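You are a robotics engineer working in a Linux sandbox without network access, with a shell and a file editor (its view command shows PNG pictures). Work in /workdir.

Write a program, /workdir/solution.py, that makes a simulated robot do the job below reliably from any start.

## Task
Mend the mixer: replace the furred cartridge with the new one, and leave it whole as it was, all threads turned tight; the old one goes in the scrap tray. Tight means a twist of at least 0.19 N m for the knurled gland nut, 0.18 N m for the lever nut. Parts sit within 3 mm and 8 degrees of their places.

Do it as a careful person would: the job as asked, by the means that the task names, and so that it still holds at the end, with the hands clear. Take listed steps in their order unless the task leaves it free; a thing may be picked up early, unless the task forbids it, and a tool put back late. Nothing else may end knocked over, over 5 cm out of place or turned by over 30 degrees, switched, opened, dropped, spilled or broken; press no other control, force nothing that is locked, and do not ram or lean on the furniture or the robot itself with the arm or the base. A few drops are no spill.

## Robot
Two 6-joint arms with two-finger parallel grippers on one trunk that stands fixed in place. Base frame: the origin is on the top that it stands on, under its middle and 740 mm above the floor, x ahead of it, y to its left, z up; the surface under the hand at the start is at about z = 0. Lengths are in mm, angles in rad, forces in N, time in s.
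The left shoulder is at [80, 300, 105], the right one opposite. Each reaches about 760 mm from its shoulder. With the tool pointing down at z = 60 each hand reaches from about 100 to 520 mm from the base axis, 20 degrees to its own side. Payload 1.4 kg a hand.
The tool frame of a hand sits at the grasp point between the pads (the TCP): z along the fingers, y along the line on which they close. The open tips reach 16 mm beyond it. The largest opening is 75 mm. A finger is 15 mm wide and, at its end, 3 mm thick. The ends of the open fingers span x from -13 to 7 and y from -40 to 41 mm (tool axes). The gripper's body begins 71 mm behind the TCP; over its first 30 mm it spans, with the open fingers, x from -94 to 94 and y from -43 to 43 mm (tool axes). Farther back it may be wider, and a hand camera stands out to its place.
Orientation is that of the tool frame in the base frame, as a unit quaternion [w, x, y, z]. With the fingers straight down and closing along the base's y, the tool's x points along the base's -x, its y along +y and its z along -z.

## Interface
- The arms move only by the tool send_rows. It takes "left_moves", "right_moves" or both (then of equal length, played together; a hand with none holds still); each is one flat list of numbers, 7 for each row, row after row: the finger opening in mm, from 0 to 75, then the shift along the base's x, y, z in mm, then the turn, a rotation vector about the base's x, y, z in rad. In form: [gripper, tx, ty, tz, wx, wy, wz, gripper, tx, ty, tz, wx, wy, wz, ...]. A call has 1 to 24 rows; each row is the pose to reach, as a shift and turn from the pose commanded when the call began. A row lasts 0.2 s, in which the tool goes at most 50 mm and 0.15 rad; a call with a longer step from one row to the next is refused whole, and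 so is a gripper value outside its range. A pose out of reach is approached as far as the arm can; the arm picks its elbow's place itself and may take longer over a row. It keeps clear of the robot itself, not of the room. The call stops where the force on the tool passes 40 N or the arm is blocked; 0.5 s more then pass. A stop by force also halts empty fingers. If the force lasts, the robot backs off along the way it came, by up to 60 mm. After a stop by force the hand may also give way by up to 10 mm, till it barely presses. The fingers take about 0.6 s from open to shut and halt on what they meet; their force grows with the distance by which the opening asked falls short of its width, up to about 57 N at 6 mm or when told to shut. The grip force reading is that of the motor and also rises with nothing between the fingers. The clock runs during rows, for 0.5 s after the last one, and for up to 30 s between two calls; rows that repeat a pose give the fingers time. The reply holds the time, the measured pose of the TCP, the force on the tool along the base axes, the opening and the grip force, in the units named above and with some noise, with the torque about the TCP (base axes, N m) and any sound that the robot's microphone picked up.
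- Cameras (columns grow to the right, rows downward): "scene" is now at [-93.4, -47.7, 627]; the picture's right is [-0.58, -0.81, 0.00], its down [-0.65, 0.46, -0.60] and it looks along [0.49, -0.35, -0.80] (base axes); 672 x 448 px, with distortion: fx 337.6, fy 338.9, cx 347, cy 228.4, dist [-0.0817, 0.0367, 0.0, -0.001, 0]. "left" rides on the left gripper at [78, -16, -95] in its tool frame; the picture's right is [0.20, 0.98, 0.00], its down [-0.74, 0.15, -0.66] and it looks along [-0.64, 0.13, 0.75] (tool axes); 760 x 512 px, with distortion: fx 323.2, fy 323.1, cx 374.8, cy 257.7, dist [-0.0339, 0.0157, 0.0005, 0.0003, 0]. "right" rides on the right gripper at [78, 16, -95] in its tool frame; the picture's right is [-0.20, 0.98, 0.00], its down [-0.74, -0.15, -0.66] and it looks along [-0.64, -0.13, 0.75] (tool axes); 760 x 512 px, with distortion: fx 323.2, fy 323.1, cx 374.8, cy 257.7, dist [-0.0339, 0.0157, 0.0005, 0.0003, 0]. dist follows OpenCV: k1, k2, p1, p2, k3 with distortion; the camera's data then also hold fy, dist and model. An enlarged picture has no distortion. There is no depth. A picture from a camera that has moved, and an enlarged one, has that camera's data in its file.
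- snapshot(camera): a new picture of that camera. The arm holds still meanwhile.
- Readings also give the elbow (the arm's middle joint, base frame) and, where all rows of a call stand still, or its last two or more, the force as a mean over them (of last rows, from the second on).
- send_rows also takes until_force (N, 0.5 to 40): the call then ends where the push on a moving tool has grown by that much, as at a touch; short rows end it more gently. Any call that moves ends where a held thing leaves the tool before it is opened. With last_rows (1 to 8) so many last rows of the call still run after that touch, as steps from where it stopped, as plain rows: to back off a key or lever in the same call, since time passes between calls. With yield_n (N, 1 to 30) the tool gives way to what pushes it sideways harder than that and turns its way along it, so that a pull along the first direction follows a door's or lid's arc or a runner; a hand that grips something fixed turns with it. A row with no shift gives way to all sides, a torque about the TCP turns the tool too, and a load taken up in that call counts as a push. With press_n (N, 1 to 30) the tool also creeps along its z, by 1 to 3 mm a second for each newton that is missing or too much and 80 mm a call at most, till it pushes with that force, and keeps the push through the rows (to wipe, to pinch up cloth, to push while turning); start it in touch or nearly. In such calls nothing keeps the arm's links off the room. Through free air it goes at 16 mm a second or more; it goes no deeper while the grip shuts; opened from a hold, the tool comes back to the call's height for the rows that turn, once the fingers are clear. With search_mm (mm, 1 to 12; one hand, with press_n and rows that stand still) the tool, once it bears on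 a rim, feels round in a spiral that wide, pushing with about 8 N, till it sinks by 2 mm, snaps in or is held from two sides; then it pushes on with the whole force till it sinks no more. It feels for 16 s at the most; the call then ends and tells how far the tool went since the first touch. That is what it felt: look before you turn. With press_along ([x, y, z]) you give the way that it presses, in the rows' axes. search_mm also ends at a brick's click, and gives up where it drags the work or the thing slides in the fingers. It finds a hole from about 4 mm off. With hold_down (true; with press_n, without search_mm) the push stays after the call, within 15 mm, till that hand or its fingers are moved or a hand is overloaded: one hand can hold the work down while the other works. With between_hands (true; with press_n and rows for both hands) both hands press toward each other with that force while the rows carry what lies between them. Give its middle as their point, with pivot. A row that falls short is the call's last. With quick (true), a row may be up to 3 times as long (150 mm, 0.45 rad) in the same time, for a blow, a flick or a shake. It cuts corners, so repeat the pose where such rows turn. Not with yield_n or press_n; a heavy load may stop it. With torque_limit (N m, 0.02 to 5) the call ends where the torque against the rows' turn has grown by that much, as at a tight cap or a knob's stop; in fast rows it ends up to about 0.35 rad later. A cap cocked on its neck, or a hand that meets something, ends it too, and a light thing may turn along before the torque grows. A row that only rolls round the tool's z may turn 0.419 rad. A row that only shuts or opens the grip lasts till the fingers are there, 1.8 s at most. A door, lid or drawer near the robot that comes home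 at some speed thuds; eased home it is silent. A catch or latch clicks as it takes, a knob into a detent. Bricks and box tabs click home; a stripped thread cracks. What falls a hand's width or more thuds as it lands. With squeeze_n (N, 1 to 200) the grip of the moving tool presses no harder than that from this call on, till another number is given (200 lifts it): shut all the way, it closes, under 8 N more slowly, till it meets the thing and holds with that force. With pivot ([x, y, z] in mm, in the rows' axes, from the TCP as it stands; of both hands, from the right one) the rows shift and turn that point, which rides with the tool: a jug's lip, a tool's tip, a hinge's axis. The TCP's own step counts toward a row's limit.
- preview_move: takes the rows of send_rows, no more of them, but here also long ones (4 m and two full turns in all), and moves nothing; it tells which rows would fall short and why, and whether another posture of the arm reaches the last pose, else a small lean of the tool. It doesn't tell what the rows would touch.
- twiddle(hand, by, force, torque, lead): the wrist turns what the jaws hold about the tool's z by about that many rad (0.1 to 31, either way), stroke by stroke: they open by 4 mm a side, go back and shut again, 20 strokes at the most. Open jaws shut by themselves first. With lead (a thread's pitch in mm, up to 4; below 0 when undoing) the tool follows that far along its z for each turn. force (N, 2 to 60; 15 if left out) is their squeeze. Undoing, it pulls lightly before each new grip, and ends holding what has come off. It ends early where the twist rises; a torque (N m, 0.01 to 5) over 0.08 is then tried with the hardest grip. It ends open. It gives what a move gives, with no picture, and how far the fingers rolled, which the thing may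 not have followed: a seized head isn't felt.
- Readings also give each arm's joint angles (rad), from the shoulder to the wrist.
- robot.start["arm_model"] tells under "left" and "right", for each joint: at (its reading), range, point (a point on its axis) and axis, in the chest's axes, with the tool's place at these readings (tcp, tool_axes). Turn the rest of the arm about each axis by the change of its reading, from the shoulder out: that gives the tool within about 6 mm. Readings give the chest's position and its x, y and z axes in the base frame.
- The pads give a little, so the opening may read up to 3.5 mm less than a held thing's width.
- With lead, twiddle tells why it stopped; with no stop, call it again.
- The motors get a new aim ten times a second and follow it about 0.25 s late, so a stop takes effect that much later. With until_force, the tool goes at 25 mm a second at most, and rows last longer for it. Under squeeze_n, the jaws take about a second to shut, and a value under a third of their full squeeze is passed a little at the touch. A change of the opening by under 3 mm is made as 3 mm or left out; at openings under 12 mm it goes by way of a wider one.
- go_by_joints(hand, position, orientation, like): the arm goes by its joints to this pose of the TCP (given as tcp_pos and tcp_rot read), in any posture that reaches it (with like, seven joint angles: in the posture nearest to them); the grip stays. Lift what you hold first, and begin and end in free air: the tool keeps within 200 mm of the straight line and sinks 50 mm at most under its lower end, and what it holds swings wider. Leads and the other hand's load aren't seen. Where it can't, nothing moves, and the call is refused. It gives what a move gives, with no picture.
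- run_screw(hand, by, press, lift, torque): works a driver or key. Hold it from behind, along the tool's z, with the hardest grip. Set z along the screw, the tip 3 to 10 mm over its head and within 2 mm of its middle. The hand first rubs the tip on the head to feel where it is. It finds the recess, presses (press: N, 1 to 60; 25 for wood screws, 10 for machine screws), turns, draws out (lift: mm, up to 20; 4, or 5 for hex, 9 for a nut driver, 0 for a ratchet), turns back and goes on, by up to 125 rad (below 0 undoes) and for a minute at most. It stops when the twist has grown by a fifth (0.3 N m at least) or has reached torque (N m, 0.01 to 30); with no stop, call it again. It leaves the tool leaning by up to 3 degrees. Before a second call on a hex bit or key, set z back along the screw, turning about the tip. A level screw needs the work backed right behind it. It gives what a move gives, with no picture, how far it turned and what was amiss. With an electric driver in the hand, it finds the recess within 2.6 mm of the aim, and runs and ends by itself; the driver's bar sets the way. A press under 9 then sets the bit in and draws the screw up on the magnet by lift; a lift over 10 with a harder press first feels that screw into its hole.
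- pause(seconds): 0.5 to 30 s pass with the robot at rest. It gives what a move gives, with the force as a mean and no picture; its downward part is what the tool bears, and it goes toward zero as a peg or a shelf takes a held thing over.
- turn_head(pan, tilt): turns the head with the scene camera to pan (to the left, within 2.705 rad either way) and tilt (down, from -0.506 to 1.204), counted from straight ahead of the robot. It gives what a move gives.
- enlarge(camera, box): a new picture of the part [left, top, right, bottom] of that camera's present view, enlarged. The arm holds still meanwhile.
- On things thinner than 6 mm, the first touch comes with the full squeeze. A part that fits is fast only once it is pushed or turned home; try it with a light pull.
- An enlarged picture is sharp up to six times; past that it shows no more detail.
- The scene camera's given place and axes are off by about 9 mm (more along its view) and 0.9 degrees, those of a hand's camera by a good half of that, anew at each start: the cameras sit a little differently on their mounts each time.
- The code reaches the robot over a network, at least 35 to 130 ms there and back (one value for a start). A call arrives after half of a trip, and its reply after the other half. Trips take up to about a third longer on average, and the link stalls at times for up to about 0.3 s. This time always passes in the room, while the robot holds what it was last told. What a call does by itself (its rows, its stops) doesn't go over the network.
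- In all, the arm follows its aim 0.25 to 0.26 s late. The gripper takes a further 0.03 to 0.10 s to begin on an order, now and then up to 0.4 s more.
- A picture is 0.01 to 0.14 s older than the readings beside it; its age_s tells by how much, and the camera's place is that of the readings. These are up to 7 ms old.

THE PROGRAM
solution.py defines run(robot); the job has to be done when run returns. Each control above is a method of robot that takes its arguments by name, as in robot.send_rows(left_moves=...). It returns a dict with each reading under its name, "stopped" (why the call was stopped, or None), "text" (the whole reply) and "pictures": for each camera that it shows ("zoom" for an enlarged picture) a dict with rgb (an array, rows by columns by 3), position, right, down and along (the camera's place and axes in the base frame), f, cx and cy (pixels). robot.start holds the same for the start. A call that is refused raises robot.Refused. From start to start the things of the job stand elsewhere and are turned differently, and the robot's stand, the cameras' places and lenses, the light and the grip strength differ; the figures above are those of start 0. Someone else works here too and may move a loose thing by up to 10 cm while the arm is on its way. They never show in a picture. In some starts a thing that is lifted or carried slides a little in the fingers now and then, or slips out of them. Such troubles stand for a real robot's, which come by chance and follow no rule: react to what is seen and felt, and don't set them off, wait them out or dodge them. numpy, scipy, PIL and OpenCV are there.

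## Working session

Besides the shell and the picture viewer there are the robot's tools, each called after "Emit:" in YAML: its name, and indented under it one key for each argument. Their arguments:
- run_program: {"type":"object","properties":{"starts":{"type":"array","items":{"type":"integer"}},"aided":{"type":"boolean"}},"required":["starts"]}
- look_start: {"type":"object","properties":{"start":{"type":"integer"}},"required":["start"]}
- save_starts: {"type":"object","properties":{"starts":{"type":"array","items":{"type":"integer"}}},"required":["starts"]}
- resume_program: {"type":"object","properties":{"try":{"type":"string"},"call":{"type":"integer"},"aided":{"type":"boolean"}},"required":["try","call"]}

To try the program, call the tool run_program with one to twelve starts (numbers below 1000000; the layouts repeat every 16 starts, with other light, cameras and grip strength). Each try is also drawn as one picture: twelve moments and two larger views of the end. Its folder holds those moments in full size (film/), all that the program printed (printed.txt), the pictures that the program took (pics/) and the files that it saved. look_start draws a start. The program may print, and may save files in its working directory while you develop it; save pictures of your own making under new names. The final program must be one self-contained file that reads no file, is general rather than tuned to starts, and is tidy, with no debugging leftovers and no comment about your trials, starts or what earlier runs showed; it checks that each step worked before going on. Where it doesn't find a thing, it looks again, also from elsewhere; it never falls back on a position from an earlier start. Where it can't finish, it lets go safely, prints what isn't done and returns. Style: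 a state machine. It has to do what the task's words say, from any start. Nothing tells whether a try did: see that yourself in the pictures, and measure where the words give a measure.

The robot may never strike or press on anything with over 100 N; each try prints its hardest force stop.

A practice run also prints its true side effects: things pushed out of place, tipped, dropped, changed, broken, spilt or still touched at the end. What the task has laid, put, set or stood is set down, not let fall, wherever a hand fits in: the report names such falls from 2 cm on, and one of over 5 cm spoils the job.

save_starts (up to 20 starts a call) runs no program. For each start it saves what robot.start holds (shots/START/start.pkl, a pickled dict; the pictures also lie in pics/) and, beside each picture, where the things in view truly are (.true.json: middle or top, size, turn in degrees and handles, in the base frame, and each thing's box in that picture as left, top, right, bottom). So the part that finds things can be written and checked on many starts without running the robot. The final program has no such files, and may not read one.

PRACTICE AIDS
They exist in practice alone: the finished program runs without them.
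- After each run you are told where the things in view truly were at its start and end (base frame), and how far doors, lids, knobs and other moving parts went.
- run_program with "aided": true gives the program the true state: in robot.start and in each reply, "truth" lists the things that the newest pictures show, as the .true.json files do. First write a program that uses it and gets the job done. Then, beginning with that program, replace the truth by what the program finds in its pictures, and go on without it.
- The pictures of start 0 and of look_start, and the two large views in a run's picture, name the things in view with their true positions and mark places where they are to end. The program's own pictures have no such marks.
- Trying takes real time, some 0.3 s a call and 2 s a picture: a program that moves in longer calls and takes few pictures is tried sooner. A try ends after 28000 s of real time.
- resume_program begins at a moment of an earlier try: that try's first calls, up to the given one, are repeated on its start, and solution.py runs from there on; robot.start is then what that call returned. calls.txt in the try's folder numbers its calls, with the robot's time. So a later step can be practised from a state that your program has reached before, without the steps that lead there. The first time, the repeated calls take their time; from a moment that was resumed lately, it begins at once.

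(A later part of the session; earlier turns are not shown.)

View /tmp/m.jpg

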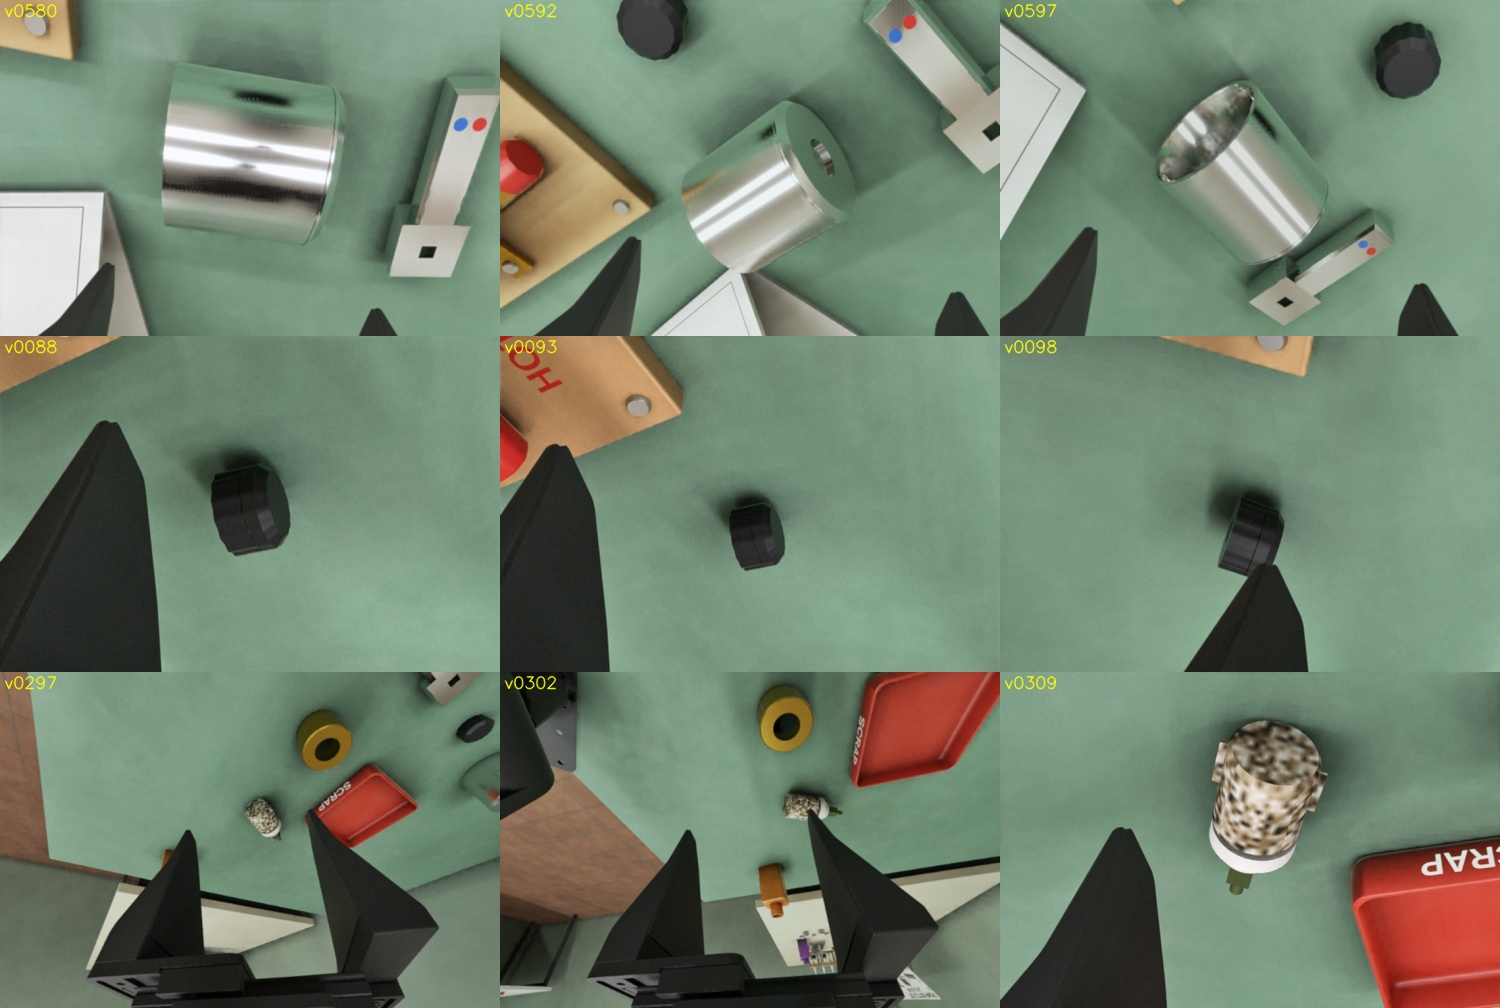

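```bash
cd /workdir && wc -l src/*.py && cat src/a_geom.py src/b_vision.py
```

```text
  189 src/a_geom.py
  279 src/b_vision.py
  270 src/c_things.py
  304 src/d_arm.py
   97 src/e_room.py
   86 src/f_sight.py
  192 src/g_bench.py
  196 src/h_watch.py
  144 src/i_hands.py
  344 src/j_job.py
    4 src/z_main.py
 2105 total
import collections
import heapq
import itertools

import cv2
import numpy as np
from scipy.ndimage import gaussian_filter1d

# ---------------------------------------------------------------- geometry

UP = np.array([0.0, 0.0, 1.0])
DOWN = np.diag([-1.0, 1.0, -1.0])


def vec(*values):
    return np.array(values, float)


def unit(v):
    return v / np.maximum(np.linalg.norm(v, axis=-1, keepdims=True), 1e-12)


def apart(a, b):
    """The level distance between points."""
    return np.linalg.norm((a - b)[..., :2], axis=-1)


def wrap(angle, period=2 * np.pi):
    return (angle + period / 2) % period - period / 2


def turn(v):
    """Rotation matrix of a rotation vector."""
    return cv2.Rodrigues(np.array(v, float))[0]


def turn_z(angle):
    return turn([0, 0, angle])


def turn_of(R):
    """Rotation vector of a rotation matrix."""
    s = vec(R[2, 1] - R[1, 2], R[0, 2] - R[2, 0], R[1, 0] - R[0, 1]) / 2
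    c = (np.trace(R) - 1) / 2
    if c < -0.99:
        return cv2.Rodrigues(np.ascontiguousarray(R))[0].ravel()
    n = np.linalg.norm(s)
    return s * (np.arctan2(n, c) / n) if n > 1e-12 else s


def from_quaternion(q):
    q = unit(np.array(q, float))
    return turn(2 * np.arctan2(np.linalg.norm(q[1:]), q[0]) * unit(q[1:]))


def to_quaternion(R):
    v = turn_of(R)
    half = np.linalg.norm(v) / 2
    return [float(np.cos(half))] + (np.sin(half) * unit(v)).tolist()


class Pose:
    """A place and an orientation; a @ b chains poses, pose(points) maps points."""

    def __init__(self, p=(0, 0, 0), R=None):
        self.p = np.array(p, float)
        self.R = np.eye(3) if R is None else R

    def __matmul__(self, other):
        return Pose(self(other.p), self.R @ other.R)

    def __call__(self, points):
        return np.asarray(points, float) @ self.R.T + self.p

    def inverse(self):
        return Pose(-self.R.T @ self.p, self.R.T)

    def moved(self, x):
        """Shifted by x[:3], and turned about its own origin by x[3:] if given."""
        return Pose(self.p + x[:3], turn(x[3:]) @ self.R if len(x) > 3 else self.R)

    def raised(self, dz):
        return self.moved(UP * dz)

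    def swung(self, v, about):
        """Turned by a rotation vector about a point."""
        return Pose(about + turn(v) @ (self.p - about), turn(v) @ self.R)

    def minus(self, other):
        return np.r_[self.p - other.p, turn_of(self.R @ other.R.T)]

    @property
    def yaw(self):
        return np.arctan2(self.R[1, 0], self.R[0, 0])


def jacobian(function, x, step=1e-4):
    y = function(x)
    return y, np.stack([(function(x + step * e) - y) / step for e in np.eye(len(x))], -1)


# ---------------------------------------------------------------- kinematics

SIDE = {'left': 1.0, 'right': -1.0}
LINKS = vec(264, 60, 245, 74)
UPPER_ARM, FOREARM, FOREARM_BEND, WRIST_LINK = LINKS[0], np.hypot(*LINKS[1:3]), np.arctan2(*LINKS[1:3]), LINKS[3]
WRIST_TO_TCP = vec(44.0, 0.0, 166.3)
PINCH = vec(0, 0, 13)
JOINT_MIN = vec(-2.583, -1.536, 0.035, -1.536, 0.035, -2.059)
JOINT_MAX = vec(3.019, 2.059, 3.054, 1.536, 3.106, 2.059)


def arm_base(hand):
    return vec(60, 300 * SIDE[hand], 0)


def hand_at(point, yaw, pitch):
    """The tool's pose with the pinch between its fingertips at this point, facing yaw; a pitch below 0 leans it back."""
    R = turn_z(yaw) @ turn([0, pitch, 0]) @ DOWN
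    return Pose(point - R @ PINCH, R)


def heading(tool):
    """The yaw that the tool faces."""
    return np.arctan2(-tool.R[0, 1], tool.R[1, 1])


def pitch_of(tool):
    return -np.arcsin(tool.R[:, 2] @ turn_z(heading(tool))[:, 0])


def chain(hand, q):
    """The places of the shoulder, the elbow, the forearm's heel and the two wrist hinges, and the tool's pose."""
    s = SIDE[hand]
    slopes = vec(q[1], q[1] + q[2] - np.pi / 2, q[1] + q[2], q[1] + q[2] + q[3])
    links = LINKS[:, None] * np.stack([np.sin(slopes), np.zeros(4), np.cos(slopes)], 1)
    plane = turn_z(-s * q[0])
    hinges = arm_base(hand) + np.cumsum(np.vstack([vec(20, 0, 105), links]), axis=0) @ plane.T
    R = plane @ turn([0, slopes[3], 0]) @ turn([-s * (q[4] - np.pi / 2), 0, 0]) @ turn_z(-s * q[5])
    return hinges, Pose(hinges[4] + R @ WRIST_TO_TCP, R)


def forward(hand, q):
    """The tool's pose at these six joint angles."""
    return chain(hand, q)[1]


def inverse(hand, pose):
    """The joint angles (elbow up) for this pose of the tool; None if it is too far."""
    s = SIDE[hand]
    wrist = pose(-WRIST_TO_TCP) - arm_base(hand)
    azimuth = np.arctan2(wrist[1], wrist[0])
    R = turn_z(-azimuth) @ pose.R
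    slope = np.arctan2(R[0, 2], R[2, 2]) % (2 * np.pi)
    out = np.hypot(wrist[0], wrist[1]) - 20 - WRIST_LINK * np.sin(slope)
    up = wrist[2] - 105 - WRIST_LINK * np.cos(slope)
    c = (out ** 2 + up ** 2 - UPPER_ARM ** 2 - FOREARM ** 2) / (2 * UPPER_ARM * FOREARM)
    if abs(c) > 1:
        return None
    bend = np.arccos(c)
    shoulder = np.arctan2(out, up) - np.arctan2(FOREARM * np.sin(bend), UPPER_ARM + FOREARM * c)
    elbow = bend + FOREARM_BEND
    return vec(-s * azimuth, shoulder, elbow, slope - shoulder - elbow,
               np.arccos(np.clip(-s * R[1, 2], -1, 1)), -s * np.arctan2(R[1, 0], R[1, 1]))


def joint_room(q):
    """How far the nearest joint is from its end; the stretched elbow counts as an end."""
    if q is None:
        return -1.0
    return min((q - JOINT_MIN).min(), (JOINT_MAX - q).min(), (q[2] - FOREARM_BEND - 0.35) / 2)


FINGER_BALLS = np.array([[0, 2, 11, 6], [-8, 3, 0, 9], [-3, 5, -16, 11], [-24, 4, -16, 12], [-4, 12, -42, 14],
                         [-34, 12, -42, 16], [-20, 8, -72, 26], [-55, 8, -72, 26]], float)
HAND_BALLS = np.array([[-44, 24, -100, 42], [-44, -24, -100, 42], [0, 0, -95, 30], [-44, 0, -160, 45],
                       [35, 8, -108, 26], [78, 16, -100, 30]], float)
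ARM_BALLS = np.array([[0, 50], [0.2, 42], [0.4, 40], [0.6, 40], [0.8, 45], [1, 55], [2, 52], [2.2, 50], [2.4, 42], [2.6, 40], [2.8, 42],
                      [3, 46], [3.5, 50], [4, 50]])
SHOULDER_BALLS = 2 * len(FINGER_BALLS) + len(HAND_BALLS) + np.arange(2)


def balls(hand, q, opening):
    """Balls (x, y, z, radius) that fill the arm: the fingers' first, then the hand's, then the links'."""
    hinges, tool = chain(hand, q)
    finger = FINGER_BALLS + [0, opening / 2, 0, 0]
    near = np.vstack([finger, finger * [1, -1, 1, 1], HAND_BALLS * [1, -SIDE[hand], 1, 1]])
    links = np.stack([np.interp(ARM_BALLS[:, 0], range(5), column) for column in hinges.T], 1)
    return np.c_[np.vstack([tool(near[:, :3]), links]), np.r_[near[:, 3], ARM_BALLS[:, 1]]]


# ---------------------------------------------------------------- pictures

class View:
    """A picture with its lens and the pose of its camera (axes: right, down, along)."""

    def __init__(self, picture, pose=None):
        if pose is None:
            u, _, v = np.linalg.svd(np.array([picture[k] for k in ('right', 'down', 'along')], float).T)
            pose = Pose(picture['position'], u @ v)
        self.pose = pose
        self.focal = vec(picture['f'], picture.get('fy', picture['f']))
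        self.centre = vec(picture['cx'], picture['cy'])
        self.lens = np.array(picture.get('dist', np.zeros(5)), float)
        self.image = picture['rgb'].astype(np.float32)
        self.size = vec(*self.image.shape[1::-1])
        self.blind = np.zeros(self.image.shape[:2], np.uint8)

    def local_pixels(self, points):
        z = np.maximum(points[..., 2], 1.0)
        x, y = points[..., 0] / z, points[..., 1] / z
        r2 = np.minimum(x * x + y * y, 4.0)
        k1, k2, p1, p2, k3 = self.lens
        gain = 1 + r2 * (k1 + r2 * (k2 + r2 * k3))
        bent = [x * gain + 2 * p1 * x * y + p2 * (r2 + 2 * x * x), y * gain + p1 * (r2 + 2 * y * y) + 2 * p2 * x * y]
        return np.stack(bent, -1) * self.focal + self.centre

    def pixels(self, points, pose=None):
        pose = pose or self.pose
        return self.local_pixels((np.asarray(points, float) - pose.p) @ pose.R)

    def rays(self, pixels):
        pixels = np.asarray(pixels, float)
        flat = (pixels - self.centre) / self.focal
        one = np.ones(flat.shape[:-1] + (1,))
        for _ in range(6):
            flat = flat - (self.local_pixels(100 * np.concatenate([flat, one], -1)) - pixels) / self.focal
        return unit(np.concatenate([flat, one], -1) @ self.pose.R.T)

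    def on_level(self, pixels, z):
        rays = self.rays(pixels)
        return self.pose.p + rays * (z - self.pose.p[2]) / np.minimum(rays[..., 2:], -1e-3)

    def shows(self, pixels, margin=4):
        """Which pixels lie in the picture and are not covered."""
        inside = np.clip(pixels, margin, self.size - 1 - margin)
        return (inside == pixels).all(-1) & (self.blind[inside[..., 1].astype(int), inside[..., 0].astype(int)] == 0)

    def cover(self, points, margin):
        """Marks the outline of these points, widened by so many mm, as showing nothing of use."""
        if ((points - self.pose.p) @ self.pose.R[:, 2]).max() < 0:
            return
        hull = cv2.convexHull(np.clip(self.pixels(points), -8000, 8000).astype(np.int32))
        cv2.fillConvexPoly(self.blind, hull, 1)
        cv2.polylines(self.blind, [hull], True, 1, int(2 * margin * self.pixels_per_mm(points.mean(0))) + 1)

    def colours(self, pixels, image=None):
        uv = np.asarray(pixels, np.float32)
        grid = uv.reshape(-1, uv.shape[-2], 2)
        found = cv2.remap(self.image if image is None else image, grid[..., 0], grid[..., 1], cv2.INTER_LINEAR,
                          borderMode=cv2.BORDER_REPLICATE)
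        return found.reshape(uv.shape[:-1] + (3,))

    def pixels_per_mm(self, point):
        return self.focal[0] / max((point - self.pose.p) @ self.pose.R[:, 2], 20.0)

    def balance(self, gain):
        """Scale the colours so that the green mat has its usual tone; gain serves where too little mat shows."""
        pixels = np.stack(np.meshgrid(*(np.arange(4, n, 8) for n in self.size)), -1)
        near = np.linalg.norm((self.on_level(pixels, 0) - self.pose.p)[..., :2], axis=-1) < 450
        some = self.colours(pixels)[near]
        mat = some[(some[:, 1] > 1.1 * some[:, 0]) & (some[:, 1] > 1.02 * some[:, 2]) & (some[:, 1] > 60)]
        if len(mat) > 0.08 * near.size:
            gain = np.float32([126, 157, 134]) / np.median(mat[mat[:, 1] >= np.median(mat[:, 1])], 0)
        self.image = self.image * gain
        return gain


def is_mat(c):
    return (c[..., 1] > 1.06 * c[..., 0]) & (c[..., 1] > 0.98 * c[..., 2]) & (c[..., 1] > 30)


def is_wood(c):
    r, g, b = c[..., 0], c[..., 1], c[..., 2]
    return (r > 0.99 * g) & (r < 1.55 * g) & (b < 0.86 * g) & (r > 40)


def is_grey(c):
    return (c[..., 2] > 0.78 * c[..., 1]) & (c[..., 0] < 1.2 * c[..., 1])


def is_red(c):
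    r, g, b = c[..., 0], c[..., 1], c[..., 2]
    return (r > 1.7 * g) & (r > 1.7 * b) & (r > 50) & (b > 0.6 * g)


def is_blue(c):
    return (c[..., 2] > 1.25 * c[..., 1]) & (c[..., 2] > 1.5 * c[..., 0]) & (c[..., 2] > 45)


def is_orange(c):
    r, g, b = c[..., 0], c[..., 1], c[..., 2]
    return (r > 1.4 * g) & (r < 2.6 * g) & (b < 0.55 * g) & (r > 70)


def is_brass(c):
    return (c[..., 2] < 0.6 * c[..., 1]) & (c[..., 0] > 0.85 * c[..., 1]) & (c[..., 0] < 1.8 * c[..., 1])


def is_white(c):
    return (c.min(-1) > 110) & (np.ptp(c, axis=-1) < 0.18 * c.max(-1)) & (c[..., 0] > 0.94 * c[..., 1])


def is_not_white(c):
    return ~is_white(c)


def is_not_mat(c):
    return ~is_mat(c)


def is_dark(c):
    return (c.max(-1) < 100) & (np.ptp(c, axis=-1) < 26)


class Edge:
    """A kind of edge: a score that falls across it by `least` or more, and a test of the colours on its two sides.

    A score with three channels may change either way.
    """

    def __init__(self, score, least, sides):
        self.score, self.least, self.sides = score, least, sides

    def find(self, view, pixels, normals, reach):
        """The offset of the best such edge along each normal, and whether there is one."""
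        half = int(2 * (reach + 3))
        t = np.arange(-half, half + 1) * 0.5
        colours = view.colours(pixels[:, None] + normals[:, None] * t[None, :, None])
        fall = -6 * gaussian_filter1d(self.score(colours), 2, axis=1, order=1, mode='nearest')
        fall = np.linalg.norm(fall, axis=2) if fall.ndim == 3 else fall
        smooth = gaussian_filter1d(colours, 1.5, axis=1, mode='nearest')
        peak = (fall >= np.roll(fall, 1, 1)) & (fall > np.roll(fall, -1, 1)) & (fall > self.least)
        peak &= self.sides(np.roll(smooth, 5, 1), np.roll(smooth, -5, 1)) & (np.abs(t) <= reach)
        merit = np.where(peak, np.minimum(fall, 4 * self.least) * (1 - 0.6 * np.abs(t) / reach), 0)
        k, row = np.clip(merit.argmax(1), 1, len(t) - 2), np.arange(len(pixels))
        a, b, c = fall[row, k - 1], fall[row, k], fall[row, k + 1]
        offset = t[k] + 0.25 * (a - c) / np.minimum(a - 2 * b + c, -1e-6)
        return offset, (merit[row, k] > 0) & view.shows(pixels + normals * offset[:, None])


WOOD_EDGE = Edge(lambda c: c[..., 0] - 0.8 * c[..., 1], 10, lambda a, b: is_wood(a) & is_mat(b))
SCREW_EDGE = Edge(lambda c: c[..., 2] - 0.6 * c[..., 0], 10, lambda a, b: is_grey(a) & (b[..., 2] < 0.86 * b[..., 1]))
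RED_EDGE = Edge(lambda c: c[..., 0] - 1.3 * c[..., 1], 20, lambda a, b: is_red(a) & ~is_red(b) & ~is_dark(b))
BLUE_EDGE = Edge(lambda c: c[..., 2] - 0.7 * c[..., 0], 20, lambda a, b: is_blue(a) & ~is_blue(b) & ~is_dark(b))
ANY_EDGE = Edge(lambda c: c, 14, lambda a, b: True)
DARK_EDGE = Edge(lambda c: -c.max(-1), 25, lambda a, b: is_dark(a) & (b.max(-1) > a.max(-1) + 30))


def circle(radius, z, count=48, at=(0, 0)):
    a = np.arange(count) * 2 * np.pi / count
    return np.stack([at[0] + radius * np.cos(a), at[1] + radius * np.sin(a), np.full(count, float(z))], 1)


def drum(radius, z0, z1, count=48, at=(0, 0)):
    return np.vstack([circle(radius, z0, count, at), circle(radius, z1, count, at)])


def block(xs, ys, zs):
    return np.array([[x, y, z] for x in xs for y in ys for z in zs], float)


def edge_normals(project, points, along):
    d = project(points + 0.05 * unit(along)) - project(points - 0.05 * unit(along))
    return unit(np.stack([d[:, 1], -d[:, 0]], 1))


class Solid:
    """A convex solid whose outline shows as a kind of edge; gap is the spacing of the probes in mm."""

    def __init__(self, corners, edge, gap=1.5):
        self.corners, self.edge, self.gap = corners, edge, gap

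    def probes(self, project):
        hull = cv2.convexHull(project(self.corners).astype(np.float32), returnPoints=False).ravel()
        start, step = self.corners[hull], self.corners[np.roll(hull, -1)] - self.corners[hull]
        length = np.maximum(np.linalg.norm(step, axis=1), 1e-6)
        ends = np.cumsum(length)
        s = np.arange(self.gap / 2, ends[-1], self.gap)
        k = np.searchsorted(ends, s)
        points = start[k] + step[k] * (1 - (ends[k] - s) / length[k])[:, None]
        return points, edge_normals(project, points, step[k])


class Lines:
    """Points on fixed edges, with the directions in which these run."""

    def __init__(self, points, along, edge):
        self.points, self.along, self.edge = points, along, edge

    def probes(self, project):
        return self.points, edge_normals(project, self.points, self.along)


class Fit:
    """Moves the parameters x of project(x, points) until the shapes lie on their edges in the view.

    spread is the covariance of x beforehand; reaches are the search widths in mm, coarse to fine.
    Afterwards `weight` is the information that the picture gave, and `share` the part of each outline found.
    """

    def __init__(self, view, project, shapes, spread, reaches, scale, start=None):
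        prior = np.linalg.inv(spread)
        self.x = np.zeros(len(prior)) if start is None else start
        for reach in reaches:
            reach = max(reach * scale, 2.0)
            points, normals, seen, owner, counts = self.measure(view, project, shapes, reach)
            noise = max(reach / 5, 0.15 * scale, 0.4)
            for _ in range(5):
                miss, slope = jacobian(lambda x: ((project(x, points) - seen) * normals).sum(1), self.x)
                weights = 1 / (1 + (miss / noise) ** 2) ** 2 / (3 * noise) ** 2
                self.weight = slope.T @ (slope * weights[:, None])
                self.x = self.x - np.linalg.solve(self.weight + prior, slope.T @ (weights * miss) + prior @ self.x)
        good = np.abs(miss) < 2.2 * noise
        self.count = np.bincount(owner[good], minlength=len(shapes))
        self.share, self.shown = self.count / np.maximum(counts, 1), counts
        self.spread = np.linalg.inv(self.weight + prior)
        self.seen, self.miss = seen, miss / scale

    def measure(self, view, project, shapes, reach):
        found, counts = [], []
        for i, shape in enumerate(shapes):
            points, normals = shape.probes(lambda p: project(self.x, p))
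            pixels = project(self.x, points)
            offset, ok = shape.edge.find(view, pixels, normals, reach)
            found.append((points[ok], normals[ok], (pixels + normals * offset[:, None])[ok], np.full(ok.sum(), i)))
            counts.append(view.shows(pixels).sum())
        return [np.concatenate(column) for column in zip(*found)] + [np.array(counts)]


# ---------------------------------------------------------------- the fingers and the mixer's board

def nominal_mount(hand):
    """The pose of a hand's camera in its tool frame, as built."""
    s = -SIDE[hand]
    along = unit(vec(-0.6431, -0.1332 * s, 0.7541))
    right = unit(np.cross(along, UP))
    return Pose([77.8, 16.1 * s, -95.1], np.array([right, np.cross(along, right), along]).T)


FINGER_CORNERS = np.array([[5.1, 0.04, 15.4], [5.75, 2.71, 16.2], [5.9, 7.58, -11.7], [6.1, 23.55, -50.4],
                           [-5.2, 0.07, 15.6], [-37.1, 1.44, -19.55], [-17.9, 0.1, 1.6]])
FINGER_LINES = [(1, 2, 0.15, 0.9, 14, 1), (2, 3, 0.1, 0.75, 20, 1), (0, 1, 0.3, 0.7, 3, 1),
                (0, 4, 0.3, 0.8, 6, -1), (4, 6, 0.15, 0.9, 10, -1), (6, 5, 0.1, 1.0, 10, -1)]


def finger_outline(opening):
    shapes = []
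    for side in (1, -1):
        corners = FINGER_CORNERS * [1, side, 1] + [0, side * opening / 2, 0]
        for i, j, first, last, count, sense in FINGER_LINES:
            t = np.linspace(first, last, count)[:, None]
            along = np.tile((corners[j] - corners[i]) * side * sense, (count, 1))
            shapes.append(Lines(corners[i] * (1 - t) + corners[j] * t, along, DARK_EDGE))
    return shapes


def finger_corners(opening):
    corners = np.vstack([FINGER_CORNERS, block((6, -45), (0, 23), (-50,))]) + [0, opening / 2, 0]
    return corners, corners * [1, -1, 1]


BOARD_CORNERS = block((-60.2, 60.2), (-95.2, 95.2), (0, 10))
BOARD_SHAPES = [Solid(BOARD_CORNERS, WOOD_EDGE, 3.0)]
BOARD_SHAPES += [Solid(circle(3.7, 11.5, 24, (x, y)), SCREW_EDGE, 1.0) for x in (-50, 50) for y in (-85, 85)]
BOARD_SHAPES += [Solid(drum(10.2, 62.3 * s, 78.2 * s, 32)[:, [0, 2, 1]] + 21 * UP, edge, 2.5)
                 for s, edge in ((1, RED_EDGE), (-1, BLUE_EDGE))]
COARSE, FINE = (20, 14, 10, 7, 5, 4), (4, 2.5, 1.5, 1)
```

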